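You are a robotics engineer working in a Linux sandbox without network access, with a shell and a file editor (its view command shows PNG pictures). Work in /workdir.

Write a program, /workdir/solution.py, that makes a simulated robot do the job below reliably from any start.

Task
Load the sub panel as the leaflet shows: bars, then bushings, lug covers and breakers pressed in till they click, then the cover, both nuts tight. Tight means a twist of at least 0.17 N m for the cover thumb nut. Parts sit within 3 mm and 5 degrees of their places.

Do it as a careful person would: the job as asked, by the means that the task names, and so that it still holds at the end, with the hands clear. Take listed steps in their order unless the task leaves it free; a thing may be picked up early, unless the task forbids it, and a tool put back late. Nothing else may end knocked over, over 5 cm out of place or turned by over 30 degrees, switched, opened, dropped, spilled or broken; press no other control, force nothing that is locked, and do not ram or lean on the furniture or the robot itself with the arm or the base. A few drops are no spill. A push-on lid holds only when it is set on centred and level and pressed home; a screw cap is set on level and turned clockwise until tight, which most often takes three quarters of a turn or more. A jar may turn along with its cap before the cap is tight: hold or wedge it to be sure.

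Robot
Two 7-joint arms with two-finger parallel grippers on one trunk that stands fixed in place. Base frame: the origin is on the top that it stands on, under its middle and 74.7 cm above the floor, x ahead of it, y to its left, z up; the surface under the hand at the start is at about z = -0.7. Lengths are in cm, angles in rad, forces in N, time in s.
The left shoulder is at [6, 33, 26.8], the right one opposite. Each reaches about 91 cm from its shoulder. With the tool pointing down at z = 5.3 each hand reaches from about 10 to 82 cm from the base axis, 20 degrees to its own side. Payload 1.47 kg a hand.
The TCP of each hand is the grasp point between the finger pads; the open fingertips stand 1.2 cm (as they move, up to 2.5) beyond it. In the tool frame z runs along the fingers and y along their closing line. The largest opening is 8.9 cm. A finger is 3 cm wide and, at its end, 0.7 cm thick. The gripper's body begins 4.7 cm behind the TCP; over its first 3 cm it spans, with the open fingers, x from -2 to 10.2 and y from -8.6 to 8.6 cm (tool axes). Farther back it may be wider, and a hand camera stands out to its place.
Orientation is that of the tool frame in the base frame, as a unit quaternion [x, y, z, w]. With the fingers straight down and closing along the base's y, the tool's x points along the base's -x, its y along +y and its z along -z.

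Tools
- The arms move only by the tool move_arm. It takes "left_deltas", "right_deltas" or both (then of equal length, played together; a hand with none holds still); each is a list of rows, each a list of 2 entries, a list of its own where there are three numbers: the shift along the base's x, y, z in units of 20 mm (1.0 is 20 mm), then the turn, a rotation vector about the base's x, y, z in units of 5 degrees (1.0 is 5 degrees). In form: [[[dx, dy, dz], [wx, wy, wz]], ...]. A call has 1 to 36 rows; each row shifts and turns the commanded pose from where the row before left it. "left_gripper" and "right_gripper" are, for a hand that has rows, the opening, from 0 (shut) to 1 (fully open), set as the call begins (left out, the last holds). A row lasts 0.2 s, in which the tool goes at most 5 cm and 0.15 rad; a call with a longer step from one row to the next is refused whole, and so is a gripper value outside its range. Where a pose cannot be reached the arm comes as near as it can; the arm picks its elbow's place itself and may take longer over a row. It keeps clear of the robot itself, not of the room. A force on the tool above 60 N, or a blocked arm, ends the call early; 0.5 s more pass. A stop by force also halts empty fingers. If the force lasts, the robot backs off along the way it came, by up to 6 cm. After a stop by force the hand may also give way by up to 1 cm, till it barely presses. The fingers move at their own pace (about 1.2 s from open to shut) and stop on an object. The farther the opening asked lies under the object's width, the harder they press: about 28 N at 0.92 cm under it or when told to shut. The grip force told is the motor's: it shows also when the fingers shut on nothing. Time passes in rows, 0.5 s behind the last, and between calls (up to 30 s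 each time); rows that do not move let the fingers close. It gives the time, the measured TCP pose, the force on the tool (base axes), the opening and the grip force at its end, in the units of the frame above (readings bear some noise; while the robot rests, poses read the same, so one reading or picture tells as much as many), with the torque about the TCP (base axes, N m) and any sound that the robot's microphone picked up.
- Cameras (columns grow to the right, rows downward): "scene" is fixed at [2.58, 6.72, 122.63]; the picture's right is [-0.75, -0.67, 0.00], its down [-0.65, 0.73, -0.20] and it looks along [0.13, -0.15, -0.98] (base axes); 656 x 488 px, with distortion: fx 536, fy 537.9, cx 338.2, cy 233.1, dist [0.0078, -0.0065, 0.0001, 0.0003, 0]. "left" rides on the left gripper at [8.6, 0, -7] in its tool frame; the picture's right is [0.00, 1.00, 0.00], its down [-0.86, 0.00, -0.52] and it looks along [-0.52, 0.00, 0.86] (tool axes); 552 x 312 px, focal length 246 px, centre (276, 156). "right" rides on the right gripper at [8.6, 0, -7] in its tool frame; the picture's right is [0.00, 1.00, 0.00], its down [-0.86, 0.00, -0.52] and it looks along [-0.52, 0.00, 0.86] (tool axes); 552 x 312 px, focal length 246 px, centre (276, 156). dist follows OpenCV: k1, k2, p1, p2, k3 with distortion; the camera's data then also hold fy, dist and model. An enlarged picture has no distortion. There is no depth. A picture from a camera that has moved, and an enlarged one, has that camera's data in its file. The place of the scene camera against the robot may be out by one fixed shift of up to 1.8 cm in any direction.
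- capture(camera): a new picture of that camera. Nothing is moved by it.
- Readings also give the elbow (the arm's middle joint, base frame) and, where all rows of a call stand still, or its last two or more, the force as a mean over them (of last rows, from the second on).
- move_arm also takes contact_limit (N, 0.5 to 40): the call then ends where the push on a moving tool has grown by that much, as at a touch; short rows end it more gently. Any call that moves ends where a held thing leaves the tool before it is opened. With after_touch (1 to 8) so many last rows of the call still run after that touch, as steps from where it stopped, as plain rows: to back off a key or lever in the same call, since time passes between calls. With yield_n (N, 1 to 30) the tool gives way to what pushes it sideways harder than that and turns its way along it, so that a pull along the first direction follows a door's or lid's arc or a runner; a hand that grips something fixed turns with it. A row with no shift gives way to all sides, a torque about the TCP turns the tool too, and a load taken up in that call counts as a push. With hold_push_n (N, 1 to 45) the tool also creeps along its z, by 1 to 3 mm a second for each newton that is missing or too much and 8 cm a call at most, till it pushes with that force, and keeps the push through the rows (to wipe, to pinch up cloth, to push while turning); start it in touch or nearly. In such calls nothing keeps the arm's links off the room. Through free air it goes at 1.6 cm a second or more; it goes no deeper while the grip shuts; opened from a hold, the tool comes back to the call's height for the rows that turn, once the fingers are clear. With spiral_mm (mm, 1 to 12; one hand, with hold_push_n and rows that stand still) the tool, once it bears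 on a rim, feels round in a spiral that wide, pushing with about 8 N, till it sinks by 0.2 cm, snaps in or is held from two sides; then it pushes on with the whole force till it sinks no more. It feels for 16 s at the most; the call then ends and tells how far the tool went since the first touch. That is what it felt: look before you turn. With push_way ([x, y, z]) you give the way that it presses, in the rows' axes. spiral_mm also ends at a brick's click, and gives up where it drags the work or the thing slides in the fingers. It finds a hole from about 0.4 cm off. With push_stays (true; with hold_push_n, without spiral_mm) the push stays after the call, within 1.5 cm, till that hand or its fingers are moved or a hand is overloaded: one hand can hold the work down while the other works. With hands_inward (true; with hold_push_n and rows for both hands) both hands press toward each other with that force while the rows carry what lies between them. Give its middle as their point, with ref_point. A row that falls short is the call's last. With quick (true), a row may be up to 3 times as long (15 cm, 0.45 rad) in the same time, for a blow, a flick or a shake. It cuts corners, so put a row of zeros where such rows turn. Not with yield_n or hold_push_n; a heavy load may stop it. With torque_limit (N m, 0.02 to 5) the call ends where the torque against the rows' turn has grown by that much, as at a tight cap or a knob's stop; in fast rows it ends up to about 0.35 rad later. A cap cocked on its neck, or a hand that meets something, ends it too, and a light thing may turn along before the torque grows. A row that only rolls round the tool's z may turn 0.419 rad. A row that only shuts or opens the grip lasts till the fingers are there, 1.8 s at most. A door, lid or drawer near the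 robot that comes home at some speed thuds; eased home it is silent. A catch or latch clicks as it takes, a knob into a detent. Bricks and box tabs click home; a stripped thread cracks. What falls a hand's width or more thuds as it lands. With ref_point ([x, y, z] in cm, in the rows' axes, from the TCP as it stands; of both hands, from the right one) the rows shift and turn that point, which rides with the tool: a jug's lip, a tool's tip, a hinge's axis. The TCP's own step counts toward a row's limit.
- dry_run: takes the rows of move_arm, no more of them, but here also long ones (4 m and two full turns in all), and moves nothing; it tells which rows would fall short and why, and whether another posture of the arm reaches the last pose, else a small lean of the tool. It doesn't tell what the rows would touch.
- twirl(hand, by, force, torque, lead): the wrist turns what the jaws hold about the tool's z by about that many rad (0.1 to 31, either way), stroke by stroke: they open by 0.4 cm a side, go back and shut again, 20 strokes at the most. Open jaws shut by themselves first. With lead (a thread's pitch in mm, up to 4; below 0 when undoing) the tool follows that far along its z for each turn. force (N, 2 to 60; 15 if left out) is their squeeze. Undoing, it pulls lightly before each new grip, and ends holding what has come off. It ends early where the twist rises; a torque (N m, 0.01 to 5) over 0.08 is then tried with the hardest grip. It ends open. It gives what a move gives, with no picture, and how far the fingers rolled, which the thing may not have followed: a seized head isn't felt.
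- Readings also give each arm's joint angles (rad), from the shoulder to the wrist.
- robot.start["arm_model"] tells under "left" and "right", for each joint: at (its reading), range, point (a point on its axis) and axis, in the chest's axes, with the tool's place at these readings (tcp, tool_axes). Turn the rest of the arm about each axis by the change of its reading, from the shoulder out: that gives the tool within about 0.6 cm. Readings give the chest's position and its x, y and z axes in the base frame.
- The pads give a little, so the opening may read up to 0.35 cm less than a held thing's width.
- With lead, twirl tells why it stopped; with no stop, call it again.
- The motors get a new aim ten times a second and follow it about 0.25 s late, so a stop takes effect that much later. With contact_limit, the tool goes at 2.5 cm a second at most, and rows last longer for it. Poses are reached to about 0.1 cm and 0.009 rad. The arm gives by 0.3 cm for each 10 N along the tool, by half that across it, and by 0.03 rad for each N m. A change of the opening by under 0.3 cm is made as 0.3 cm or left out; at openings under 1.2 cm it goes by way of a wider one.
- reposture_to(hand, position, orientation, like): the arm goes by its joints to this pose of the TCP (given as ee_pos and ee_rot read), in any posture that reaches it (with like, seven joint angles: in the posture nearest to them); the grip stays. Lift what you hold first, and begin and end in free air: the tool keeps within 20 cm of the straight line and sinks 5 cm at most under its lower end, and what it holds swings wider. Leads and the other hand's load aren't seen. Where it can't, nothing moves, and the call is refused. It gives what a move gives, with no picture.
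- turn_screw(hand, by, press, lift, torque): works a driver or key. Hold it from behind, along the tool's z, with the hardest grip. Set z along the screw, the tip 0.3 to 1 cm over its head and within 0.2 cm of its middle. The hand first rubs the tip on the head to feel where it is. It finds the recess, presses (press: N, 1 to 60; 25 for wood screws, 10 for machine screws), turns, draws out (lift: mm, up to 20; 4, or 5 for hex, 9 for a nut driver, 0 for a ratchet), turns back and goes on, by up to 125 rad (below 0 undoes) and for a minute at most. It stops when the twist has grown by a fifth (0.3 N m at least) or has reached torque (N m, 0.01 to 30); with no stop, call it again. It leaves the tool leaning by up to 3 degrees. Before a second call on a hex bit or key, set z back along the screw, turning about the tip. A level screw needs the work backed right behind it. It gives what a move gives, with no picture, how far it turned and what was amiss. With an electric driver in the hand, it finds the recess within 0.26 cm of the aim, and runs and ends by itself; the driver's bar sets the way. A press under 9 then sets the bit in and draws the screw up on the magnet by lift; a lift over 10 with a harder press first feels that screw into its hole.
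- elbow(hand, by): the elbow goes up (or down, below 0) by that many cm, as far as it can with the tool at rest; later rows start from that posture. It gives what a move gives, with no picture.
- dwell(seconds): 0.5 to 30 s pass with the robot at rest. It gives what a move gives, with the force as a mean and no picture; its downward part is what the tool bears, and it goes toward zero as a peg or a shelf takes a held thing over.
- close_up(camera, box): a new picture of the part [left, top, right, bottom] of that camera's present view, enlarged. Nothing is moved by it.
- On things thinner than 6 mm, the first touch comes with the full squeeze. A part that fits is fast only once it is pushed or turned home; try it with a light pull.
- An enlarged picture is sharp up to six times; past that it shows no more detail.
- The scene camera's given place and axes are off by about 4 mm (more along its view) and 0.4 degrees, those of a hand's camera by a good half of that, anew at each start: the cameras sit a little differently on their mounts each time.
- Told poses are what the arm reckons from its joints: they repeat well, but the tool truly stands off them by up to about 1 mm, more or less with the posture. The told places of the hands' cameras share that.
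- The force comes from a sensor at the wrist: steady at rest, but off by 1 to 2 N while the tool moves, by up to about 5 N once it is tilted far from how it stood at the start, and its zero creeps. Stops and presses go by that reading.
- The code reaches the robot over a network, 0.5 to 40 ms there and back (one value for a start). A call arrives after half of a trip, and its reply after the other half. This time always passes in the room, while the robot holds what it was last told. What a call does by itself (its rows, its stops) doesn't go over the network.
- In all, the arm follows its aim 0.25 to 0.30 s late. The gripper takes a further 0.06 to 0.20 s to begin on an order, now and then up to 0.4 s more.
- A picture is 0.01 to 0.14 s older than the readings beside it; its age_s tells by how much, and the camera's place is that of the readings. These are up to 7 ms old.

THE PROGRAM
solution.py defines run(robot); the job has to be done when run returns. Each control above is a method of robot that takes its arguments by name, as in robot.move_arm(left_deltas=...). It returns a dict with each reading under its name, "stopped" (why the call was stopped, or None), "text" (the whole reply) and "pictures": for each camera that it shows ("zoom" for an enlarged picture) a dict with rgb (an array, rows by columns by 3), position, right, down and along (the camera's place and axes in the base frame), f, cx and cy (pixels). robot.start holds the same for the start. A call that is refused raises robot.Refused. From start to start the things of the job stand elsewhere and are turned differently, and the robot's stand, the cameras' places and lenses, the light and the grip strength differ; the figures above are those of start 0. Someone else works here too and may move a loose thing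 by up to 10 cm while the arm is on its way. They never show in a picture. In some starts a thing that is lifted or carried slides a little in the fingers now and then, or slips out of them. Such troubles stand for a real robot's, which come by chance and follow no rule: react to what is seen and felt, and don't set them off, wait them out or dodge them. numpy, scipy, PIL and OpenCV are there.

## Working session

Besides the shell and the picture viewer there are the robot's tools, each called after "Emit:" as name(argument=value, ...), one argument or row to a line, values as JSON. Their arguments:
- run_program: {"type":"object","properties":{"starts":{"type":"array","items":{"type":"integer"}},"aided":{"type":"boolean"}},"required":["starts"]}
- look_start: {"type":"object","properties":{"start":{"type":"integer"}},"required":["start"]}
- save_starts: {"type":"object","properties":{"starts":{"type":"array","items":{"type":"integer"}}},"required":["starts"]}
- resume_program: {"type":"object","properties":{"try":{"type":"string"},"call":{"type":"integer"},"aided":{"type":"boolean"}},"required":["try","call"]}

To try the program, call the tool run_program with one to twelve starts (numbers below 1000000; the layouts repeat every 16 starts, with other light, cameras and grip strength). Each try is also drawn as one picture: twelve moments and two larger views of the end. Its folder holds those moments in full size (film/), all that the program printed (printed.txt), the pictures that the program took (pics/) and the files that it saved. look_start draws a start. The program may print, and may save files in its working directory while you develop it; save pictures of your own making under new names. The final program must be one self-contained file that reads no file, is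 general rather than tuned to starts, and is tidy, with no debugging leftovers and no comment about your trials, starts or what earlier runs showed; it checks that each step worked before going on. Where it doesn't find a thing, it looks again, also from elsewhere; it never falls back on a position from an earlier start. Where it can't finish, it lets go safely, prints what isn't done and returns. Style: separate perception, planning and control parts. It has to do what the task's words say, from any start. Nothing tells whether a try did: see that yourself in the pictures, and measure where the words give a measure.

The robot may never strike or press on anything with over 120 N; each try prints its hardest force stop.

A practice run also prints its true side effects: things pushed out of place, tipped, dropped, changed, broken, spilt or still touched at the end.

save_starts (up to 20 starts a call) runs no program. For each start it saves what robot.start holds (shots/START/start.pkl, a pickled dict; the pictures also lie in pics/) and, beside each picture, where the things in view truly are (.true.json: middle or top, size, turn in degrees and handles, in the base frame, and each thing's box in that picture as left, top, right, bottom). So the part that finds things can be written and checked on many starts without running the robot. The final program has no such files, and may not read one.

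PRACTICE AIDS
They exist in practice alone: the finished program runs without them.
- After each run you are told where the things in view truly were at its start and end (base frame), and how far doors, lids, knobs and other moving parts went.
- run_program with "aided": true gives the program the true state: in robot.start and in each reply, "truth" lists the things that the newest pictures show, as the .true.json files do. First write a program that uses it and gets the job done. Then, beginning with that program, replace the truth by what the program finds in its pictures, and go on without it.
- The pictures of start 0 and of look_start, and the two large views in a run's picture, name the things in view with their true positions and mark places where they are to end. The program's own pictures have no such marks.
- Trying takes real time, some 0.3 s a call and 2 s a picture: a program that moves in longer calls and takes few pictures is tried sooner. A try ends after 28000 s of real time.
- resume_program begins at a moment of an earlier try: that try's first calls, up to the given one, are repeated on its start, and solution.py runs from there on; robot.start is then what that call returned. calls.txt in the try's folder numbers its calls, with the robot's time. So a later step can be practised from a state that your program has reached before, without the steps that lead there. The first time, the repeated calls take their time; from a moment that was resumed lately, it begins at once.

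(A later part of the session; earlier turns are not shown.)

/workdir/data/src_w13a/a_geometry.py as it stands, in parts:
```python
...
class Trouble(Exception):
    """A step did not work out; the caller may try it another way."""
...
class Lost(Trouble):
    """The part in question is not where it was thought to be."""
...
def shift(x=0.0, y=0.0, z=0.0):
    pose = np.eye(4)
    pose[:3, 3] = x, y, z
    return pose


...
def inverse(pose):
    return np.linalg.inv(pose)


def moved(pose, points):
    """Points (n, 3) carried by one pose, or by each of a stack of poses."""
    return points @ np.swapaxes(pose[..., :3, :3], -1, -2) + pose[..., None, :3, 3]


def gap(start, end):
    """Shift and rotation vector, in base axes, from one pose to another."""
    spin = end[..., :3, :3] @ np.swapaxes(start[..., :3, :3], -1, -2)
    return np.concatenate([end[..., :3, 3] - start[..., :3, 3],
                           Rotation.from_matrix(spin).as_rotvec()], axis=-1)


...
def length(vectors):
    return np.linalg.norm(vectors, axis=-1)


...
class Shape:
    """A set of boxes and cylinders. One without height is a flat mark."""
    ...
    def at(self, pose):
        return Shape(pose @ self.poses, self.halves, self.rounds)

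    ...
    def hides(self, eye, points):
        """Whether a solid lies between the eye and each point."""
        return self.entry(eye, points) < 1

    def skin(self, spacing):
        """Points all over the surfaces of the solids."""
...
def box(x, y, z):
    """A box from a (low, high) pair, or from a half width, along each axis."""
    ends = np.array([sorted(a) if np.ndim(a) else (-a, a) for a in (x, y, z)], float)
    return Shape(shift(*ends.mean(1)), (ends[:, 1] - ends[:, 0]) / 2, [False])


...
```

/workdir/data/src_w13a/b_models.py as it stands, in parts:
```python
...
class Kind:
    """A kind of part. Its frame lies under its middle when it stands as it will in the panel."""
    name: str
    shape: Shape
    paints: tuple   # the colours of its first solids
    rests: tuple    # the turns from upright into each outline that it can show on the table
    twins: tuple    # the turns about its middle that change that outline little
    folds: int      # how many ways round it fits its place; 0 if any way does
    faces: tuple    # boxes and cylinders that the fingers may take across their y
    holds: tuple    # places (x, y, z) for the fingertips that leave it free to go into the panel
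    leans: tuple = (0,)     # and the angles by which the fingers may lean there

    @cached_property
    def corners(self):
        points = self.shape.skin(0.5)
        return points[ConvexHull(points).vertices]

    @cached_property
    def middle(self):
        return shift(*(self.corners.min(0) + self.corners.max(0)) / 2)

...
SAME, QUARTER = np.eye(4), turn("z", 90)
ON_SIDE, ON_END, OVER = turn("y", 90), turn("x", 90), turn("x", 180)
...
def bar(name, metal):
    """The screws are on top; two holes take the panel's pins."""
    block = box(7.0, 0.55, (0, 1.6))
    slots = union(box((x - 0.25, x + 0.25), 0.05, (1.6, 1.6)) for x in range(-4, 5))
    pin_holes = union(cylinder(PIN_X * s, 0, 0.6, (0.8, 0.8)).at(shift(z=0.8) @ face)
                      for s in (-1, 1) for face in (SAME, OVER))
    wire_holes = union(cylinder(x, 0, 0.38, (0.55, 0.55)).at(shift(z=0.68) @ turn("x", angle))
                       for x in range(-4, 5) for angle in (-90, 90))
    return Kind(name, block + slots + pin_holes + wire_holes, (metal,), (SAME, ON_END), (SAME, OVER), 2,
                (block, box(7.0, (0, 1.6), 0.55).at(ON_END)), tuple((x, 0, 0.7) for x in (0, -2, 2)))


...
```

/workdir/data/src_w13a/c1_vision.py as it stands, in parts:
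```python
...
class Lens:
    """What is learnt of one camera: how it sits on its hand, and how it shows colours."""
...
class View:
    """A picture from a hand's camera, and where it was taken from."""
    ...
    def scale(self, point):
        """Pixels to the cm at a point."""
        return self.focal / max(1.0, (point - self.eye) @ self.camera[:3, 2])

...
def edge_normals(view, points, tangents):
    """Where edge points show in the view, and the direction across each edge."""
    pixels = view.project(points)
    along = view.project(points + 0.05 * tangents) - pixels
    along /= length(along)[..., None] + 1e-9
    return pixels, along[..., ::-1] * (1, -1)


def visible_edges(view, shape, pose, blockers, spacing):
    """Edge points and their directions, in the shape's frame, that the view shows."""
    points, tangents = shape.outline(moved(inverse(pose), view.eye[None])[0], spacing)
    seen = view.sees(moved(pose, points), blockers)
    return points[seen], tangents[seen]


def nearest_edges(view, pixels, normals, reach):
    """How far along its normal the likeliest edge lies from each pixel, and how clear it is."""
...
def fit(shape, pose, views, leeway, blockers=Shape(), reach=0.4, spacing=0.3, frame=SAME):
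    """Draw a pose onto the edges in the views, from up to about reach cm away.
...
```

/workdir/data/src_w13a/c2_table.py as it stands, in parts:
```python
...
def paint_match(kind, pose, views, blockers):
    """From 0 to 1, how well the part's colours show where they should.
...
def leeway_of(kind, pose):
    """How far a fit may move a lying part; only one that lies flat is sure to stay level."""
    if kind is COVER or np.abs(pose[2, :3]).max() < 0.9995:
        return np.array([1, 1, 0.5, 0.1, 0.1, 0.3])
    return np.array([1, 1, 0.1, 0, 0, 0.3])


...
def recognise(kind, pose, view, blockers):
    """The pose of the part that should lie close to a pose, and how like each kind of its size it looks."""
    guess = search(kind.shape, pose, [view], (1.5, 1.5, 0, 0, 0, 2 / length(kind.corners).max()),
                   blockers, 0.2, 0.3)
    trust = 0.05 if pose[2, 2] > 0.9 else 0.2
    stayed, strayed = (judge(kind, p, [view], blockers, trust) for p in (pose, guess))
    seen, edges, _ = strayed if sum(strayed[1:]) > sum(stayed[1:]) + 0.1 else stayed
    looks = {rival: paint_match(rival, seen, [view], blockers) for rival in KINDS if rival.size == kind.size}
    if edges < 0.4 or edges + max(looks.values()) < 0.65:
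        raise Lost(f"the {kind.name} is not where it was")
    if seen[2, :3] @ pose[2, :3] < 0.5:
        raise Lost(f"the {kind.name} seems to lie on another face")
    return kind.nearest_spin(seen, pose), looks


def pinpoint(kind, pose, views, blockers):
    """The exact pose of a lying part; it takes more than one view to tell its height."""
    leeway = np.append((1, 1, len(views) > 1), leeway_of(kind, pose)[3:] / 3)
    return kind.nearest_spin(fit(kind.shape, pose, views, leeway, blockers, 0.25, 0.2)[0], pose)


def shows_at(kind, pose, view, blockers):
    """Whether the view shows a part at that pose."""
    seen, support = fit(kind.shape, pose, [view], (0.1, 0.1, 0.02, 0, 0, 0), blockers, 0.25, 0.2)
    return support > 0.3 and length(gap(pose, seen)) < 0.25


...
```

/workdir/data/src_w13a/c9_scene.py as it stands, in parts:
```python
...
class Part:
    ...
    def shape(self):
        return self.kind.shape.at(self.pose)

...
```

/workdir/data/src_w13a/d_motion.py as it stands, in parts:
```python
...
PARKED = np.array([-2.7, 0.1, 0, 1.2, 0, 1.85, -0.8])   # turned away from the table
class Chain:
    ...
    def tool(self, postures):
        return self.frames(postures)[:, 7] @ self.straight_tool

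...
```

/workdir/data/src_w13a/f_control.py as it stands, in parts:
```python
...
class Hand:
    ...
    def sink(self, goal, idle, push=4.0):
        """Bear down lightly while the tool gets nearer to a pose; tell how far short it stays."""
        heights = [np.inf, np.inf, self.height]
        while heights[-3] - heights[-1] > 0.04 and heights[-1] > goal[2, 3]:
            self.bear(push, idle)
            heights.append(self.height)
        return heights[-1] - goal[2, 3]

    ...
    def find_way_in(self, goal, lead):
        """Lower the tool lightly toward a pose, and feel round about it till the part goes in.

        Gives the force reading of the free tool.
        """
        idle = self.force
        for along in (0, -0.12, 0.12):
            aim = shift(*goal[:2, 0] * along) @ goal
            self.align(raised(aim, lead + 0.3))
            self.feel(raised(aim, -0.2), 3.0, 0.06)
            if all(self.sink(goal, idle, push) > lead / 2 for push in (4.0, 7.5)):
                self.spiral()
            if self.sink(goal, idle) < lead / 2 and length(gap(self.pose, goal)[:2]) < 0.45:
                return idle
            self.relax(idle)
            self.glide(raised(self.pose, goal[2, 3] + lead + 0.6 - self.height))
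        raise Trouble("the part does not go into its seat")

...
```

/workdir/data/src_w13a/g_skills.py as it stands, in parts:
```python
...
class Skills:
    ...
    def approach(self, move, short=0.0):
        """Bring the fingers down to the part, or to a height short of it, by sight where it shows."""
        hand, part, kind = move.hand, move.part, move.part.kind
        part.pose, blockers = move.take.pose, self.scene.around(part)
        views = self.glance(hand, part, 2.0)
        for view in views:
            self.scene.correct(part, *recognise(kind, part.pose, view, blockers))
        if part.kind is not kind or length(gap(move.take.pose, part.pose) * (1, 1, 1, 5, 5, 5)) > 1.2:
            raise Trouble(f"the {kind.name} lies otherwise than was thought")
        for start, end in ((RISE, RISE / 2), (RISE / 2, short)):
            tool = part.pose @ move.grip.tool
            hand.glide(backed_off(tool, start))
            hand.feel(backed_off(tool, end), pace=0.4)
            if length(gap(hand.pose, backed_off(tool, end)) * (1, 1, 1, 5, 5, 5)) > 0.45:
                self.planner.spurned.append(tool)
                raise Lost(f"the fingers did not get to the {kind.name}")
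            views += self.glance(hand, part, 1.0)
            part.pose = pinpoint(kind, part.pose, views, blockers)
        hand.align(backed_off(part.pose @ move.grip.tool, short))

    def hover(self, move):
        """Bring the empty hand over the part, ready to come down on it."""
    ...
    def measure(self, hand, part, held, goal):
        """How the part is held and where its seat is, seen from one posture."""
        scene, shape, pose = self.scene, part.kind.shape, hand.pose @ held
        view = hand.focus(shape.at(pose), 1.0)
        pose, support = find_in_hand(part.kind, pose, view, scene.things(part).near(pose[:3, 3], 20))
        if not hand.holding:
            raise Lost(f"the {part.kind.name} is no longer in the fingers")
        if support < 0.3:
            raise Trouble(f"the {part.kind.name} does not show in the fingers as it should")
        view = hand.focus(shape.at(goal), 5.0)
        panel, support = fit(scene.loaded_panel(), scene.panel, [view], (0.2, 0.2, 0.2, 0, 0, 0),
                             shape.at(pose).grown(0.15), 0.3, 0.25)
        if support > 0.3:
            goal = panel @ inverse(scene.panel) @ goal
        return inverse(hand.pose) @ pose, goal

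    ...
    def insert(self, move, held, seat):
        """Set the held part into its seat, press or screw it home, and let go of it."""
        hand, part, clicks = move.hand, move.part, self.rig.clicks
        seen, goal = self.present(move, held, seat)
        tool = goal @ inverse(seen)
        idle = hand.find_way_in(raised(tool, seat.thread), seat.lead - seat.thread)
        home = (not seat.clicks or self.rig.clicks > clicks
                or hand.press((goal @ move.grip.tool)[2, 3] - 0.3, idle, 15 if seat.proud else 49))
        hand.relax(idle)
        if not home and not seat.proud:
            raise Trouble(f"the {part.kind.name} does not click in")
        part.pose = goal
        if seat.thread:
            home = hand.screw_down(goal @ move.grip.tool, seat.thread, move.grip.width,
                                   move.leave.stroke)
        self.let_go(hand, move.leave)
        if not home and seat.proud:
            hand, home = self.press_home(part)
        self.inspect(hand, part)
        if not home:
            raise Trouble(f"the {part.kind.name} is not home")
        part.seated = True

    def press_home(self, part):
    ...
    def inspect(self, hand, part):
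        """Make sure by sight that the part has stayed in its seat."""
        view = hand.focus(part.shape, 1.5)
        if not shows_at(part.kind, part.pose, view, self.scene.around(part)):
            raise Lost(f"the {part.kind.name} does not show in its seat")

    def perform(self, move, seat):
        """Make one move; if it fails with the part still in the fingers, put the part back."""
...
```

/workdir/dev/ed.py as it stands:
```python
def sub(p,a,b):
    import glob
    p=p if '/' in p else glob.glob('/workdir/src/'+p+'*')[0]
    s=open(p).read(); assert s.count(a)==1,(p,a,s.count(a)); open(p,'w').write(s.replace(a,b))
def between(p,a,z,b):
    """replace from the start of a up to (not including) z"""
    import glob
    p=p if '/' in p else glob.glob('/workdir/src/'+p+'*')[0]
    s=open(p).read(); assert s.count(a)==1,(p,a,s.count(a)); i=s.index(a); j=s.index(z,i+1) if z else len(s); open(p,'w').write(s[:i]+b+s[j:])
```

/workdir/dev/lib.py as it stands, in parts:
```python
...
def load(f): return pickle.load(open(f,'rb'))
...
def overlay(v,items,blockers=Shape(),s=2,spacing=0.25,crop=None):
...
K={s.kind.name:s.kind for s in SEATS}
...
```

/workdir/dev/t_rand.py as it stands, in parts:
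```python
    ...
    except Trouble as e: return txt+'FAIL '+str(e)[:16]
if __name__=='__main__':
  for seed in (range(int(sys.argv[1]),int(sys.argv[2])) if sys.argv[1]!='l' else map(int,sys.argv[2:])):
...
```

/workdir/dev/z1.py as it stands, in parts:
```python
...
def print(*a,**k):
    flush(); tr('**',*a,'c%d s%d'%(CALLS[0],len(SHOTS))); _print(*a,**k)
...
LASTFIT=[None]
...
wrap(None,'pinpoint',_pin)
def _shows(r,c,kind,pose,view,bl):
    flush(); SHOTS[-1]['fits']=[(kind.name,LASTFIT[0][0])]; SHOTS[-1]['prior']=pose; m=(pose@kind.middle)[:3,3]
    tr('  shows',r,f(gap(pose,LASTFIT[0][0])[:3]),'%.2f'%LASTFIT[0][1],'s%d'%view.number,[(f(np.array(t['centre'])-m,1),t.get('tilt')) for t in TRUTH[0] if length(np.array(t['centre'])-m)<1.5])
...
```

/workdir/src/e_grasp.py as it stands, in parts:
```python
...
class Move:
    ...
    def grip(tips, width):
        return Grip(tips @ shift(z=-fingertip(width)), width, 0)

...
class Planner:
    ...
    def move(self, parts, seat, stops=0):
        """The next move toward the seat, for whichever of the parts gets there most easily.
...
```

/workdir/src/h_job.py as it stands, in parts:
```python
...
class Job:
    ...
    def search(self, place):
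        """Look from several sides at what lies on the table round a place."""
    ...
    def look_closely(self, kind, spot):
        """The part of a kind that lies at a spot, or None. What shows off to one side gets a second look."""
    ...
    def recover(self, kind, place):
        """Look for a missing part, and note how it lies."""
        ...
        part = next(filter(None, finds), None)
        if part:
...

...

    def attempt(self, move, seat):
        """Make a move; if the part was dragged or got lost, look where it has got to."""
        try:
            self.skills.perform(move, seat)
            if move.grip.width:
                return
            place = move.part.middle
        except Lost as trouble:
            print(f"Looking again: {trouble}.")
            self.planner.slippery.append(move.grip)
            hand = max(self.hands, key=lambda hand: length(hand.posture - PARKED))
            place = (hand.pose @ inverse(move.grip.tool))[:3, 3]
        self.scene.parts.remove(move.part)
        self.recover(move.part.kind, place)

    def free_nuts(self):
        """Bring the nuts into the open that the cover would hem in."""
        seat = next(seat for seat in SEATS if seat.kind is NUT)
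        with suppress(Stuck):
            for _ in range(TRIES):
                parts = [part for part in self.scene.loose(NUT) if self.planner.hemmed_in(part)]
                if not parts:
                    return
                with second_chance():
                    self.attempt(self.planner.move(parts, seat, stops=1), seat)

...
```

```bash
cd /workdir && grep -n -A22 '^def paint_match' src/c2_table.py; cat > dev/t_chk2.py <<'E'
from lib import *
import collections
def items():
    for f in sorted(glob.glob('/workdir/data/chk/*.pkl')):
        for t in load(f):
            d=t['d']; l=Lens(); l.fix,l.table,l.grey=d['fix'],d['table'],d['grey']
            yield t,View(d['shot'],l,d['tool'],d['opening']),K[t['name']],Shape(**t['bl'])
def measures(kind,pose,v,bl):
    pose,sup=fit(kind.shape,pose,[v],(0.1,0.1,0.02,0,0,0),bl,0.25,0.2)
    p,tg=visible_edges(v,kind.shape,pose,bl,0.1)
    if len(p)<4: return 0,0,0,0
    uv,n=edge_normals(v,moved(pose,p),tg@pose[:3,:3].T); sc=v.scale(pose[:3,3])
    m,c=nearest_edges(v,uv,n,max(1.5,0.04*sc)); ok=c*(abs(m)<max(1.3,0.045*sc))
    w=n[:,1]**2; cross=(ok*w).sum()/w.sum()
    return sup,cross,paint_match(kind,pose,[v],bl),len(p)
if __name__=='__main__':
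    R=[]; rng=np.random.default_rng(0)
    for t,v,kind,bl in items():
        if t['tag']=='first': continue
        r=dict(t); del r['d'],r['bl']; r['m']=measures(kind,t['pose'],v,bl)
        if t['tag'] in('grip','inhand','shows'):
            s=rng.choice([-1,1])*rng.uniform(0.8,max(1.5,kind.radius)); w=v.tool[:3,0]*(1,1,0); r['s']=s
            r['f']=measures(kind,shift(*w/length(w)*s)@t['pose'],v,bl)
        R.append(r)
    pickle.dump(R,open('/workdir/data/chk.pkl','wb'))
E
time python3 dev/t_chk2.py; cat > dev/t_chk3.py <<'E'
from lib import *
R=load('/workdir/data/chk.pkl'); np.set_printoptions(precision=2)
g=lambda r:'cover' if r['name']=='cover' else r['name'][-3:] if 'lug' not in r['name'] else 'lug'
for tag in ('mid','low','grip','inhand','shows'):
  for k in ('bar','ing','lug','ker','cover','nut'):
    T=[r for r in R if r['tag']==tag and g(r)==k and not 0.8<r['err']<99]; M=np.array([r['m'] for r in T])
    s='%s %s n%d sup %s cross %s paint %s'%(tag,k,len(T),np.sort(M[:,0])[:3],np.sort(M[:,1])[:3],np.sort(M[:,2])[:2])
    if 'f' in T[0]: F=np.array([r['f'] for r in T]); s+=' | F %s %s'%(np.sort(F[:,0])[-2:],np.sort(F[:,1])[-2:])
    print(s)
for r in R:
    if 0.8<r['err']<99: print(r['run'],r['n'],r['tag'],r['name'],np.array(r['m'][:3]))
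E
python3 dev/t_chk3.py
```

```text
135:def paint_match(kind, pose, views, blockers):
136-    """From 0 to 1, how well the part's colours show where they should.
137-
138-    A sheen makes any paint look pale, so of those that are not, only the better half counts.
139-    """
140-    matches = []
141-    for k, paint in enumerate(kind.paints):
142-        solid, rest = kind.shape[k].at(pose), kind.shape[np.arange(len(kind.shape.poses)) != k]
143-        points = solid.grown(-min(0.2, 0.9 * solid.halves.min())).skin(max(0.3, solid.halves.max() / 4))
144-        shown = [(v, points[v.sees(points, blockers + rest.at(pose))]) for v in views]
145-        scores = np.concatenate([v.likeness(seen, paint) for v, seen in shown if len(seen)] or [[0.3]])
146-        matches.append(np.mean(scores if paint in PALE else scores[scores >= np.median(scores)]))
147-    return float(np.mean(matches))
148-
149-
150-def leeway_of(kind, pose):
151-    """How far a fit may move a lying part; only one that lies flat is sure to stay level."""
152-    if kind is COVER or np.abs(pose[2, :3]).max() < 0.9995:
153-        return np.array([1, 1, 0.5, 0.1, 0.1, 0.3])
154-    return np.array([1, 1, 0.1, 0, 0, 0.3])
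155-
156-
157-def merits(kind, poses, views, blockers):
mid bar n58 sup [0.88 0.88 0.91] cross [0.49 0.54 0.56] paint [0.5  0.52]
mid ing n76 sup [0.63 0.63 0.64] cross [0.56 0.57 0.58] paint [0.27 0.38]
mid lug n68 sup [0.66 0.71 0.76] cross [0.41 0.5  0.57] paint [0.3  0.55]
mid ker n353 sup [0.62 0.64 0.66] cross [0.4  0.45 0.47] paint [0.24 0.25]
mid cover n35 sup [0.75 0.78 0.78] cross [0.68 0.73 0.8 ] paint [0.6 0.6]
mid nut n74 sup [0.   0.8  0.85] cross [0.   0.83 0.85] paint [0.   0.18]
low bar n57 sup [0.89 0.9  0.91] cross [0.44 0.65 0.65] paint [0.41 0.47]
low ing n76 sup [0.   0.   0.67] cross [0.   0.   0.62] paint [0. 0.]
low lug n68 sup [0.   0.   0.71] cross [0.   0.   0.59] paint [0. 0.]
low ker n353 sup [0.   0.57 0.59] cross [0.   0.44 0.46] paint [0.   0.27]
low cover n35 sup [0.56 0.59 0.74] cross [0.44 0.45 0.58] paint [0.47 0.54]
low nut n74 sup [0.   0.12 0.86] cross [0.   0.13 0.85] paint [0. 0.]
grip bar n57 sup [0.83 0.84 0.84] cross [0.49 0.63 0.63] paint [0.38 0.39] | F [0.83 0.84] [0.65 0.65]
grip ing n76 sup [0.  0.  0.6] cross [0.   0.   0.56] paint [0. 0.] | F [0.36 0.41] [0.37 0.41]
grip lug n68 sup [0.   0.   0.67] cross [0.   0.   0.67] paint [0. 0.] | F [0.52 0.67] [0.58 0.66]
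grip ker n353 sup [0.   0.56 0.56] cross [0.   0.39 0.42] paint [0.   0.26] | F [0.87 0.97] [0.89 0.98]
grip cover n34 sup [0.55 0.6  0.65] cross [0.5  0.51 0.53] paint [0.45 0.54] | F [0.7 0.7] [0.44 0.46]
grip nut n74 sup [0.   0.18 0.8 ] cross [0.   0.16 0.8 ] paint [0. 0.] | F [0.42 0.76] [0.48 0.77]
inhand bar n47 sup [0.78 0.83 0.83] cross [0.49 0.56 0.63] paint [0.43 0.52] | F [0.75 0.77] [0.74 0.77]
inhand ing n59 sup [0.58 0.59 0.62] cross [0.54 0.57 0.58] paint [0.78 0.89] | F [0.36 0.37] [0.34 0.35]
inhand lug n52 sup [0.59 0.65 0.65] cross [0.6  0.62 0.67] paint [0.77 0.78] | F [0.5  0.52] [0.54 0.54]
inhand ker n138 sup [0.58 0.6  0.6 ] cross [0.41 0.44 0.44] paint [0.3  0.33] | F [0.54 0.57] [0.68 0.78]
inhand cover n46 sup [0.45 0.63 0.71] cross [0.3  0.53 0.6 ] paint [0.6  0.62] | F [0.65 0.7 ] [0.45 0.45]
inhand nut n49 sup [0.86 0.87 0.87] cross [0.83 0.86 0.87] paint [0.1  0.14] | F [0.41 0.48] [0.48 0.52]
shows bar n47 sup [0.84 0.85 0.86] cross [0.62 0.63 0.67] paint [0.42 0.52] | F [0.83 0.83] [0.5  0.59]
shows ing n52 sup [0.6  0.62 0.64] cross [0.5  0.53 0.55] paint [0.19 0.3 ] | F [0.34 0.36] [0.3  0.41]
shows lug n52 sup [0.72 0.73 0.79] cross [0.45 0.57 0.64] paint [0.3  0.62] | F [0.6  0.61] [0.59 0.64]
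shows ker n131 sup [0.62 0.62 0.63] cross [0.49 0.51 0.52] paint [0.58 0.62] | F [0.82 0.99] [0.98 0.99]
shows cover n23 sup [0.81 0.86 0.87] cross [0.8  0.82 0.83] paint [0.74 0.75] | F [0.7 0.7] [0.27 0.28]
shows nut n42 sup [0.76 0.77 0.77] cross [0.76 0.76 0.77] paint [0.07 0.08] | F [0.38 0.42] [0.32 0.36]
053_start43 130 mid 20 A breaker [0.14 0.15 0.  ]
053_start43 131 low 20 A breaker [0.17 0.18 0.02]
053_start43 132 grip 20 A breaker [0.18 0.19 0.02]
054_start66 356 mid thumb nut [0.1  0.11 0.  ]
054_start66 357 low thumb nut [0.13 0.12 0.  ]
054_start66 358 grip thumb nut [0.17 0.16 0.01]
054_start69 101 mid thumb nut [0.13 0.15 0.03]
054_start69 102 low thumb nut [0.24 0.26 0.03]
054_start69 103 grip thumb nut [0.33 0.38 0.03]
060_start96 193 inhand cover [0.23 0.2  0.69]
061_start103 81 low ground bar [0.49 0.31 0.85]
061_start103 82 grip ground bar [0.51 0.31 0.82]
061_start103 83 inhand ground bar [0.55 0.31 0.83]
061_start103 85 shows ground bar [0.38 0.32 0.34]
061_start104 492 inhand cover [0.31 0.24 0.63]
061_start104 516 grip cover [0.28 0.29 0.73]
061_start110 80 mid ground bar [0.05 0.06 0.  ]
061_start110 81 low ground bar [0.07 0.04 0.  ]
061_start110 82 grip ground bar [0.1  0.05 0.  ]
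real	1m29.093s
user	1m28.735s
sys	0m0.421s
```

```bash
cd /workdir && cat > /tmp/t2.py <<'E'
import sys; sys.path.insert(0,'/workdir/dev')
from t_chk2 import *
R=load('/workdir/data/chk.pkl'); np.set_printoptions(precision=2)
bad={(r['run'],r['n']):r for r in R if r['tag'] in('mid','low') and r['m'][0]<0.58 and not 0.8<r['err']<99}
for r in bad.values(): print(r['run'],r['n'],r['tag'],r['name'],np.array(r['m']),r['err'])
ims=[]; F=collections.defaultdict(list)
for t,v,kind,bl in items():
    if (t['run'],t['n']) in bad and bad[t['run'],t['n']]['m'][3]: ims.append(overlay(v,[(kind.shape,t['pose'])],bl,1,0.1))
    if t['tag']=='first': F[t['name']].append(fit(kind.shape,t['pose'],[v],leeway_of(kind,t['pose']),bl,0.25)[1])
for k,v in F.items(): print(k,len(v),np.sort(v)[:4])
cv2.imwrite('/workdir/pics/a.png',np.hstack(ims[:3])[...,::-1])
E
python3 /tmp/t2.py
```

```text
052_start28 89 low thumb nut [  0.12   0.13   0.   234.  ] 99
053_start33 102 low lug cover [0 0 0 0] 0.38527549094219243
053_start33 134 low lug cover [0 0 0 0] 0.1774972568152734
053_start41 92 low bushing [0 0 0 0] 0.1597666750445635
053_start41 231 low 15 A breaker [0 0 0 0] 0.3440731562445487
053_start43 325 mid thumb nut [0 0 0 0] 0.1937723792036599
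053_start43 326 low thumb nut [0 0 0 0] 0.19693481805085833
053_start45 108 low bushing [0 0 0 0] 0.16314616567281828
053_start46 153 low 30 A breaker [  0.57   0.46   0.51 822.  ] 0.22194653209258255
060_start102 190 low cover [  0.56   0.44   0.73 861.  ] 0.3578028724543665
bushing 76 [0.61 0.62 0.64 0.64]
thumb nut 76 [0.81 0.81 0.85 0.85]
neutral bar 30 [0.92 0.92 0.92 0.93]
ground bar 29 [0.85 0.9  0.91 0.93]
lug cover 68 [0.71 0.73 0.74 0.74]
60 A breaker 65 [0.68 0.7  0.71 0.72]
20 A breaker 58 [0.69 0.73 0.74 0.74]
15 A breaker 111 [0.63 0.67 0.67 0.68]
30 A breaker 57 [0.69 0.71 0.75 0.78]
GFI breaker 63 [0.67 0.74 0.78 0.78]
cover 35 [0.85 0.85 0.85 0.86]
```

View /workdir/pics/a.png

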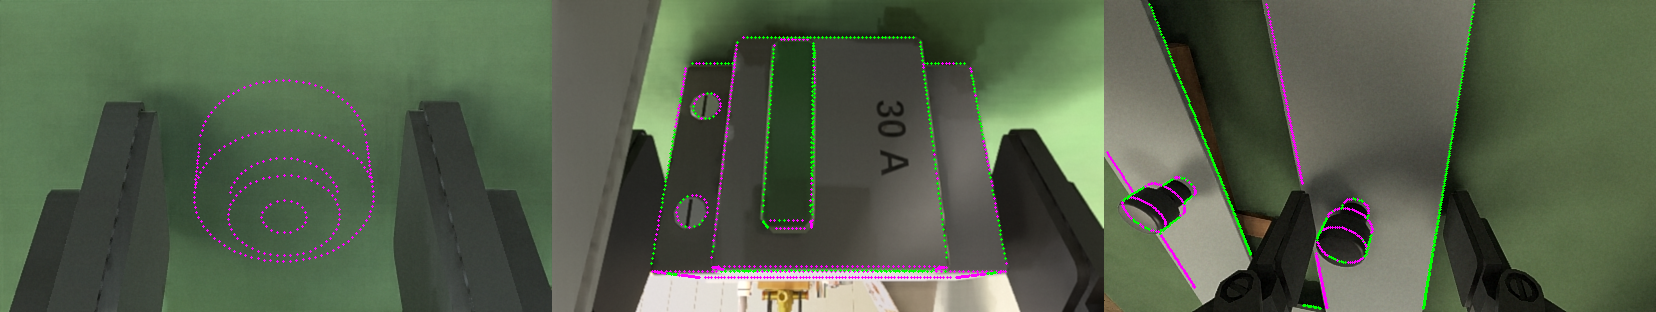

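```bash
cd /workdir && python3 - <<'E'
import glob,re,collections,numpy as np
D=collections.defaultdict(list); k=None
for f in sorted(glob.glob('runs/0[56]*/trace.txt')):
    for l in open(f):
        m=re.match(r'([\w ]+?) (left|right) ',l)
        if m and not l.startswith(' '): k=m.group(1)
        m=re.search(r'(-?\d\.\d\d)/-?\d+(\(\d+\))?!? \|',l)
        if m: D[k].append((float(m.group(1)),l.count('spiral')))
for k,v in D.items(): v=np.array(v); print(k,len(v),np.sort(v[:,0])[:2],np.median(v[:,0]),np.sort(v[:,0])[-4:],'spirals',(v[:,1]>0).sum())
E
grep -h -A5 '^cover.*SEAT' runs/060*/trace.txt | grep '^    ' | cut -c1-230
```

```text
neutral bar 12 [-0.07 -0.05] -0.01 [-0.    0.1   0.12  0.23] spirals 0
bushing 52 [-0.03  0.03] 0.13 [0.22 0.24 0.28 0.3 ] spirals 2
lug cover 45 [-0.04 -0.01] 0.1 [0.16 0.17 0.19 0.24] spirals 22
20 A breaker 20 [-0.    0.01] 0.09 [0.12 0.13 0.14 0.17] spirals 0
15 A breaker 41 [-0.09 -0.09] -0.01 [0.05 0.07 0.08 0.42] spirals 3
30 A breaker 23 [0.01 0.04] 0.1 [0.14 0.14 0.16 0.17] spirals 3
GFI breaker 19 [-0.02  0.02] 0.06 [0.08 0.1  0.11 0.17] spirals 0
ground bar 12 [-0.05 -0.04] 0.01 [0.06 0.09 0.1  0.12] spirals 0
thumb nut 30 [-0.16 -0.12] 0.08 [0.15 0.15 0.15 0.22] spirals 4
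60 A breaker 15 [-0.09 -0.04] 0.02 [0.04 0.05 0.06 0.06] spirals 0
cover 4 [-0.08 -0.08] -0.055 [-0.08 -0.08 -0.03 -0.01] spirals 0
    [-0.02,0.00>1.58] 1.58/1 1.43/0 1.27/0 1.16/0 1.11/0 0.91/0 0.85/0 0.68/-0 0.55/0 0.43/0 0.31/0 0.15/0 0.06/0 -0.03/2 |
    [0.00,0.00>0.01] 0.01/2 0.01/5 0.01/5 -0.01/3 | 0.04/1
    [-0.02,-0.00>-0.08] |
    [0.01,0.03>-0.10] |
    [0.06,-0.00>-0.17] |
    [0.04,0.03>-0.01] |
    [-0.04,0.00>-0.01] |
```

```bash
cd /workdir && python3 - <<'E'
import sys; sys.path.insert(0,'dev')
from ed import *
sub('b_','''    leans: tuple = (0,)     # and the angles by which the fingers may lean there
''','''    leans: tuple = (0,)     # and the angles by which the fingers may lean there
    clarity: float = 0.4    # the share of its edges that a close view has to bear out
''')
sub('b_','''    """The screws are on top; two holes take the panel's pins."""
''','''    """The screws are on top; two holes take the panel's pins.

    Its long edges show alike wherever it is along them, so they alone are not enough to go by.
    """
''')
sub('b_','''    return Kind(name, block + slots + pin_holes + wire_holes, (metal,), (SAME, ON_END), (SAME, OVER), 2,
                (block, box(7.0, (0, 1.6), 0.55).at(ON_END)), tuple((x, 0, 0.7) for x in (0, -2, 2)))
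''','''    faces = (block, box(7.0, (0, 1.6), 0.55).at(ON_END))
    return Kind(name, block + slots + pin_holes + wire_holes, (metal,), (SAME, ON_END),
                (SAME, OVER), 2, faces, tuple((x, 0, 0.7) for x in (0, -2, 2)), clarity=0.7)
''')
sub('c2','if edges < 0.4 or edges + max','if edges < kind.clarity or edges + max')
sub('c2','return support > 0.3 and length(gap(pose, seen)) < 0.25\n','''return support > kind.clarity and length(gap(pose, seen)) < 0.25


def is_gone(kind, pose, view, blockers):
    """Whether the place of a part is in plain view, and the part is not there."""
    hidden = blockers.hides(view.eye, kind.shape.at(pose).skin(0.5))
    return hidden.mean() < 0.2 and not shows_at(kind, pose, view, blockers)
''')
sub('g_','''            part.pose = pinpoint(kind, part.pose, views, blockers)
        hand.align''','''            part.pose = pinpoint(kind, part.pose, views, blockers)
            if views and is_gone(kind, part.pose, views[-1], blockers):
                raise Lost(f"the {kind.name} has been moved")
        hand.align''')
sub('g_','''        if support < 0.3:
            raise Trouble''','''        if support < part.kind.clarity:
            raise Trouble''')
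sub('g_','''        self.inspect(hand, part)
        if not home:
            raise Trouble(f"the {part.kind.name} is not home")
        part.seated = True
''','''        part.seated = home
        self.inspect(hand, part)
        if not home:
            raise Trouble(f"the {part.kind.name} is not home")
''')
sub('f_','''        idle = self.force
        for along in''','''        idle, entered = self.force, min(lead / 2, 0.55)
        for along in''')
sub('f_','self.sink(goal, idle, push) > lead / 2 for','self.sink(goal, idle, push) > entered for')
sub('f_','self.sink(goal, idle) < lead / 2 and','self.sink(goal, idle) < entered and')
between('h_','    def attempt(self','    def free_nuts','''    def check_seat(self, part):
        """Look from all sides at a part that was felt to go home, but did not show there."""
        seen = self.look_closely(part.kind, part.middle)
        part.seated = seen is not None and length(seen.middle - part.middle) < 0.4
        if part.seated:
            self.scene.parts.append(part)

    def attempt(self, move, seat):
        """Make a move; if the part was dragged or got lost, look where it has got to."""
        part = move.part
        try:
            self.skills.perform(move, seat)
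            if move.grip.width:
                return
            place = part.middle
        except Lost as trouble:
            print(f"Looking again: {trouble}.")
            self.planner.slippery.append(move.grip)
            hand = max(self.hands, key=lambda hand: length(hand.posture - PARKED))
            place = (hand.pose @ inverse(move.grip.tool))[:3, 3]
        self.scene.parts.remove(part)
        if part.seated:
            self.check_seat(part)
        if not part.seated:
            self.recover(part.kind, place)

''')
E
cat > /tmp/t2.py <<'E'
import sys; sys.path.insert(0,'/workdir/dev')
from t_chk2 import *
n=0; G=collections.defaultdict(list)
for t,v,kind,bl in items():
    if t['tag'] in ('mid','low','shows'):
        n+=1; g=is_gone(kind,t['pose'],v,bl) if t['tag']!='shows' else not shows_at(kind,t['pose'],v,bl)
        if g or 0.8<t['err']<99: print(t['run'],t['n'],t['tag'],t['name'],round(t['err'],1),g)
        else: G[t['tag'],t['name'][-3:]].append(length(gap(t['pose'],fit(kind.shape,t['pose'],[v],(0.1,0.1,0.02,0,0,0),bl,0.25,0.2)[0])))
print(n); print({k:np.sort(v)[-2:].round(2).tolist() for k,v in G.items()})
E
python3 /tmp/t2.py
```

```text
052_start28 89 low thumb nut 99 True
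053_start43 130 mid 20 A breaker 9.0 True
053_start43 131 low 20 A breaker 9.0 True
054_start66 356 mid thumb nut 7.8 True
054_start66 357 low thumb nut 8.7 True
054_start69 101 mid thumb nut 5.7 True
054_start69 102 low thumb nut 5.8 True
054_start69 129 low thumb nut 0.2 True
061_start103 81 low ground bar 5.7 True
061_start103 85 shows ground bar 8.1 True
061_start110 80 mid ground bar 8.3 True
061_start110 81 low ground bar 8.3 True
1684
{('mid', 'ing'): [0.06, 0.07], ('low', 'ing'): [0.09, 0.21], ('mid', 'nut'): [0.11, 0.14], ('low', 'nut'): [0.06, 0.13], ('mid', 'bar'): [0.05, 0.1], ('low', 'bar'): [0.07, 0.08], ('shows', 'bar'): [0.01, 0.01], ('shows', 'ing'): [0.01, 0.01], ('mid', 'ver'): [0.15, 0.17], ('low', 'ver'): [0.1, 0.23], ('shows', 'ver'): [0.07, 0.1], ('mid', 'ker'): [0.19, 0.19], ('low', 'ker'): [0.17, 0.19], ('shows', 'ker'): [0.08, 0.14], ('shows', 'nut'): [0.01, 0.01]}
```

```bash
cd /workdir && python3 - <<'E'
import sys; sys.path.insert(0,'dev')
from ed import *
sub('c2','''def shows_at(kind, pose, view, blockers):
    """Whether the view shows a part at that pose."""''','''def shows_at(kind, pose, view, blockers, within=0.25):
    """Whether the view shows a part at that pose."""''')
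sub('c2','length(gap(pose, seen)) < 0.25','length(gap(pose, seen)) < within')
sub('c2','not shows_at(kind, pose, view, blockers)','not shows_at(kind, pose, view, blockers, 0.8)')
sub('dev/z1.py','''def _shows(r,c,kind,pose,view,bl):
''','''def _shows(r,c,kind,pose,view,bl,*w):
    if w: LINES[-1]+='(%.2f)'%LASTFIT[0][1]; return
''')
E
python3 /tmp/t2.py | grep -v '^{'; cat src/c3_strays.py; sed -n 1,134p src/c2_table.py
```

```text
052_start28 89 low thumb nut 99 True
053_start43 130 mid 20 A breaker 9.0 True
053_start43 131 low 20 A breaker 9.0 True
054_start66 356 mid thumb nut 7.8 True
054_start66 357 low thumb nut 8.7 True
054_start69 101 mid thumb nut 5.7 True
054_start69 102 low thumb nut 5.8 True
061_start103 81 low ground bar 5.7 True
061_start103 85 shows ground bar 8.1 True
061_start110 80 mid ground bar 8.3 True
061_start110 81 low ground bar 8.3 True
1684
# =============================================================================
# Perception: a part that has fallen, and may lie anyhow
# =============================================================================

SIGHTS = Rotation.random(600, 0).as_matrix()[:, 2]


@lru_cache(maxsize=None)
def outlines(kind):
    """For each of the sights: points of the outline about the part's middle, directions, weights."""
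    shape, found = kind.shape.at(inverse(kind.middle)), []
    shape = shape[shape.halves.max(1) > 0.3]
    for sight in SIGHTS:
        points, tangents = shape.outline(25 * sight, 0.2)
        some = np.linspace(0, len(points) - 1, 48).astype(int)
        found.append((points[some], tangents[some], len(points) * length(np.cross(tangents[some], sight))))
    points, tangents, weights = (np.array(a, np.float32) for a in zip(*found))
    return points, tangents, weights / weights.sum(1).mean()


def backdrop(view, room, coarseness=4):
    """For each pixel, the point of the known room that it shows."""
    rows, columns = view.rgb.shape[:2]
    rays = 100 * view.rays(np.dstack(np.meshgrid(np.arange(columns), np.arange(rows))))
    few = rays[coarseness // 2::coarseness, coarseness // 2::coarseness]
    free = room.entry(view.eye, view.eye + few.reshape(-1, 3)).reshape(few.shape[:2])
    return view.eye + rays * cv2.resize(free, (columns, rows))[..., None]


def strange_edges(view, room, width):
    """The view's field of edges, without soft shading and without the edges of known things."""
    slope = length(cv2.morphologyEx(view.smooth, cv2.MORPH_GRADIENT, np.ones((3, 3)))) + 1e-3
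    edges = view.edge_field * (3 - 3.3 * cv2.GaussianBlur(slope, (0, 0), 3) / slope).clip(0, 1)[..., None]
    known = np.zeros_like(edges)
    points, tangents = visible_edges(view, room[room.halves.max(1) < 30], SAME, Shape(), 0.08)
    for pixel, (x, y) in zip(*edge_normals(view, points, tangents)):
        cv2.circle(known, np.rint(pixel).astype(int).tolist(), width, (x * x - y * y, 2 * x * y), -1)
    return edges - 0.7 * known * (edges * known).sum(2, keepdims=True).clip(0, 1)


class Witness:
    """A view that is asked about many poses of one part."""

    def __init__(self, view, kind, room, spot):
        self.view, self.kind, self.scale = view, kind, view.scale(spot)
        behind = backdrop(view, room)
        self.depth = np.float32((behind - view.eye) @ view.camera[:3, 2])
        self.depth[view.covered(view.fingers)] = 0
        few = behind[2::4, 2::4]
        paint = np.max([view.likeness(few.reshape(-1, 3), paint) for paint in kind.paints], 0)
        self.paint = cv2.resize(np.float32(paint).reshape(few.shape[:2]), self.depth.shape[::-1])
        self.edges = strange_edges(view, room, int(0.08 * self.scale) + 1)

    def scores(self, middles, blur):
        """How well the view bears out each pose of the part's middle."""
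        width = max(0.6, blur * self.scale)
        edges = cv2.GaussianBlur(self.edges, (0, 0), width) * max(1, 0.6 * width)
        layers = np.dstack([edges, np.minimum(self.paint, 0.4) - 0.3, self.depth])
        local = np.float32(inverse(self.view.camera) @ middles)
        turns, places = np.swapaxes(local[:, :3, :3], 1, 2), local[:, None, :3, 3]
        sights = np.argmin((places @ local[:, :3, :3])[:, 0] @ np.float32(SIGHTS.T), axis=1)
        points, tangents, weights = (a[sights] for a in outlines(self.kind))
        points, tangents = points @ turns + places, tangents @ turns
        flat = points[..., :2] / points[..., 2:]
        x, y = (tangents[..., k] - flat[..., k] * tangents[..., 2] for k in (0, 1))
        pixels = np.float32(self.view.centre) + self.view.focal * flat
        found = sample(layers, pixels)
        inside = sample(layers, 0.75 * pixels + 0.25 * self.view.project(middles[:, None, :3, 3]))
        along = (found[..., 0] * (y * y - x * x) - found[..., 1] * 2 * x * y) / (x * x + y * y + 1e-9)
        shown = self.view.frames(pixels) & (points[..., 2] < found[..., 3] + 0.5 + blur)
        return (weights * shown * (np.minimum(along, 1) + inside[..., 2] - 0.1)).sum(1)


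class Bed:
    """The known things in a region, which a part may lie on but not in."""

    def __init__(self, kind, region, room):
        skin = moved(inverse(kind.middle), kind.shape.skin(0.5))
        self.skin = skin[RANDOM.permutation(len(skin))[:150]]
        self.frame, self.half, _ = next(region.solids())
        reach, cell = self.half + kind.radius, max(0.25, kind.radius / 35)
        self.grid = self.frame @ shift(*-reach) @ np.diag([cell, cell, cell, 1])
        cells = np.moveaxis(np.indices(np.int32(2 * reach / cell) + 2), 0, -1)
        self.room = room.distance(moved(self.grid, cells), 2)

    def misfits(self, middles):
        """How far the part would float, or be sunk in something, at each pose of its middle."""
        cells = np.rint(moved(inverse(self.grid) @ middles, self.skin)).astype(int)
        cells = cells.clip(0, np.array(self.room.shape) - 1)
        return np.abs(self.room[tuple(np.moveaxis(cells, -1, 0))].min(1))

    def guesses(self):
        """Random poses of the middle at which the part about rests on something."""
        middles = np.tile(SAME, (12000, 1, 1))
        middles[:, :3, :3] = Rotation.random(len(middles), RANDOM).as_matrix()
        middles[:, :3, 3] = moved(self.frame, RANDOM.uniform(-1, 1, (len(middles), 3)) * self.half)
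        return middles[np.argsort(self.misfits(middles))[:2000]]


def varied(poses, count):
    """The first so many of the poses, but no more than a tenth of them from any one place."""
    crowds = defaultdict(itertools.count)
    crowding = [next(crowds[tuple(cell)]) for cell in (poses[:, :3, 3] // 1.5).tolist()]
    return poses[np.array(crowding) < count / 10][:count]


def likely_poses(kind, region, views, room, count=8):
    """Poses in any attitude, with the part's middle in a region, that suit the views."""
    bed = Bed(kind, region, room)
    witnesses = [Witness(view, kind, room, bed.frame[:3, 3]) for view in views]
    swing = 1 / np.sqrt((bed.skin ** 2).sum(1).mean() - (bed.skin ** 2).mean(0))

    def scores(middles, blur):
        return np.concatenate([np.mean([witness.scores(some, blur) for witness in witnesses], 0)
                               - 0.2 * np.maximum(bed.misfits(some) - 0.2 - blur, 0)
                               for some in np.array_split(middles, len(middles) // 5000 + 1)])

    middles = np.concatenate([bed.guesses() for _ in range(int(5 * bed.half.prod() ** 0.5))])
    for blur, keep in zip(np.geomspace(0.16 + 0.06 * kind.radius, 0.08, 3), (1500, 400, 160)):
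        middles = varied(middles[np.argsort(-scores(middles, blur))], keep)
        marks = scores(middles, blur)
        for _ in range(24):
            sizes = RANDOM.normal(0, blur, (len(middles), 6)) * RANDOM.uniform(0.2, 1, (len(middles), 1))
            tried = middles @ twist(sizes * (1, 1, 1, *swing))
            better = scores(tried, blur)
            middles[better > marks], marks = tried[better > marks], np.maximum(better, marks)
    found = []
    for middle in middles[np.argsort(-marks)]:
        twins = np.array(kind.lookalikes(middle @ inverse(kind.middle)))
        twins = (twins[:, None] @ kind.spins).reshape(-1, 4, 4)
        if bed.misfits(middle[None])[0] < 0.7 and all(length(gap(twins, pose)).min() > 0.5 for pose in found):
            found.append(twins[0])
    return found[:count]


def examine(kind, region, views, room):
    """The pose of a part that lies anyhow in a region, and from 0 to 1 how well it shows."""
    def best_of(guesses):
        poses, edges = zip(*[fit(kind.shape, pose, views, (1, 1, 1, 0.3, 0.3, 0.3), room, 0.3)
                             for pose in guesses])
        colours = np.array([paint_match(kind, pose, views, room) for pose in poses])
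        marks = merits(kind, poses, views, room) + colours / 2
        return [(poses[k], min(edges[k], colours[k] + 0.25)) for k in np.argsort(-marks)]

    guesses = likely_poses(kind, region, views, room) if views else []
    if not guesses:
        return region.poses[0], 0.0
    pose, support = best_of([twin for pose, _ in best_of(guesses)[:2] for twin in kind.lookalikes(pose)])[0]
    skin = kind.shape.at(pose).skin(0.5)
    in_sight = max(view.sees(skin, room).mean() for view in views)
    return pose, min(support, 1.2 * in_sight)


# =============================================================================
# Perception: what lies where on the table
# =============================================================================

class TableMap:
    """Level slices through the room, carved out wherever a view sees bare table behind."""

    def __init__(self, views, table, area, cell):
        self.views, self.table, self.area, self.cell = views, table, area, cell
        self.low = area.poses[0, :2, 3] - area.halves[0, :2]
        self.size = tuple(np.ceil(2 * area.halves[0, :2] / cell).astype(int))
        self.slices = {}

    def places(self, height):
        """The middles of all cells at a height over the table: (rows, columns, 3)."""
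        x, y = np.meshgrid(*[self.low[k] + self.cell * np.arange(self.size[k]) for k in (0, 1)])
        return np.dstack([x, y, np.full_like(x, self.table + height)])

    def slice(self, height):
        """1 where something may be at that height over the table, 0 where nothing is."""
        height = round(height, 1)
        if height not in self.slices:
            filled = np.ones(self.size[::-1], np.float32)
            for view in self.views:
                lens = np.diag([view.focal, view.focal, 1.0])
                lens[:2, 2] = view.centre
                grid = np.diag([self.cell, self.cell, 0.0])
                grid[:, 2] = np.append(self.low, self.table + height) - view.eye
                mapping = lens @ view.camera[:3, :3].T @ grid
                seen = cv2.warpPerspective(view.clutter, mapping, self.size, borderValue=1,
                                           flags=cv2.INTER_LINEAR | cv2.WARP_INVERSE_MAP)
                depth = (mapping[2, 0] * np.arange(self.size[0]) + mapping[2, 2]
                         + mapping[2, 1] * np.arange(self.size[1])[:, None])
                np.minimum(filled, seen, out=filled, where=depth > 0)
            self.slices[height] = filled
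        return self.slices[height]

    def matches(self, shape, height, known=Shape(), count=1):
        """Scores and poses at which the shape's cut at a height suits the map, the best first.

        Cells that the known things take up speak neither for nor against it.
        """
        filled = self.slice(height).copy()
        filled[known.distance(self.places(height), 1) < 0.2] = 0.4
        section = shape.cut(height - 0.1)
        radius = length(shape.skin(1.0)[:, :2]).max()
        cells = int(radius / self.cell) + 6
        x, y = np.meshgrid(*[self.cell * np.arange(-cells, cells + 1)] * 2)
        points = np.dstack([x, y, np.full_like(x, height)])
        best, yaws, first = np.full_like(filled, -1), np.zeros_like(filled), None
        for yaw in np.linspace(0, 360, 4 * int(0.7 * radius / self.cell + 1), endpoint=False):
            away = section.at(turn("z", yaw)).distance(points) / self.cell
            inside, ring = away < -0.5, (away > 1) & (away < 4)
            if first is None:
                first = inside
            elif (first != inside).sum() < 3:
                break
            kernel = np.float32(inside / inside.sum() - ring / ring.sum())
            scores = cv2.filter2D(filled, -1, kernel, borderType=cv2.BORDER_REPLICATE)
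            yaws[scores > best] = yaw
            best = np.maximum(best, scores)
        found = []
        for _ in range(count):
            _, score, _, cell = cv2.minMaxLoc(best)
            place = self.low + self.cell * np.array(cell)
            found.append((score, shift(*place, self.table) @ turn("z", yaws[cell[::-1]])))
            cv2.circle(best, cell, int(0.6 * radius / self.cell) + 2, -1, -1)
        return found

    def boxes(self, mask, heights):
        """An upright box round each patch of a mask, the largest first."""
        contours, _ = cv2.findContours(np.uint8(mask), cv2.RETR_EXTERNAL, cv2.CHAIN_APPROX_SIMPLE)
        found = []
        for contour in sorted(contours, key=cv2.contourArea, reverse=True):
            middle, size, yaw = cv2.minAreaRect(contour)
            place = shift(*self.low + self.cell * np.array(middle), self.table) @ turn("z", yaw)
            found.append(box(*(np.array(size) + 1) * self.cell / 2, heights).at(place))
        return union(found)

    def table_top(self):
        """A tall box over the table's top."""
        return self.boxes(ndimage.binary_opening(self.slice(0) < 0.3, iterations=3), 500)[0]

    def unexplained(self, known, top):
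        """Low boxes round whatever is neither bare table nor a known thing."""
        places = self.places(0.8)
        unknown = ((self.slice(0.8) > 0.5) & (known.distance(places, 2) > 0.6)
                   & (top.distance(places) < -3) & (self.area.distance(places) < -3))
        return self.boxes(ndimage.binary_opening(unknown), (0, 1.4))


def showing(views, point, count, beyond=10):
    """The views that show a point most sharply, or miss it by few pixels."""
    return sorted((v for v in views if v.frames(v.project(point), -beyond)
                   and (point - v.eye) @ v.camera[:3, 2] > 0), key=lambda v: -v.scale(point))[:count]


def find_panel(chart):
    """The panel's pose: first from its rim, then which way round from its insides."""
    _, pose = chart.matches(BULK, RIM)[0]
    views = showing(chart.views, pose[:3, 3], 12, 40)
    found = []
    for way in (0, 180):
        guess = search(PANEL, pose @ turn("z", way), views, (1.2, 1.2, 1.2, 0, 0, 0.06),
                       blur=0.6, spacing=1.5)
        found.append(fit(PANEL, guess, views, (1, 1, 1, 0, 0, 0.1), reach=0.6, spacing=1.0))
    pose, support = max(found, key=lambda f: f[1])
    if support < 0.25:
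        raise Trouble("the panel does not show")
    return pose


def find_leaflet(chart, known):
    """The room that the leaflet takes up, from the line that it stands on."""
    _, pose = chart.matches(box((0, 10), 21.0, (0, 1)), 0.5, known)[0]
    found = [fit(LEAFLET_FACE, pose @ way, chart.views, (2, 2, 0, 0, 0, 0.1), reach=1.5, spacing=1.0)
             for way in (SAME, shift(x=10) @ turn("z", 180))]
    pose, support = max(found, key=lambda f: f[1])
    return LEAFLET.at(pose) if support > 0.25 else Shape()


def find_cover(chart, known):
    """The cover lies on a wooden rest, and may slope."""
    plate = box(15.3, 8.8, (0, 2))
    found = []
    for _, pose in chart.matches(plate, 1.6, known, 2):
        views = showing(chart.views, pose[:3, 3], 10, 250)
        pose = search(COVER.shape, raised(pose, 1.3), views, (1.5, 1.5, 1, 0.1, 0.1, 0.06),
                      blur=0.6, spacing=1.0)
        found.append(fit(COVER.shape, pose, views, (1, 1, 1, 0.1, 0.1, 0.1), reach=0.8, spacing=0.6))
    pose, support = max(found, key=lambda f: f[1])
    return pose if support > 0.35 else None
```

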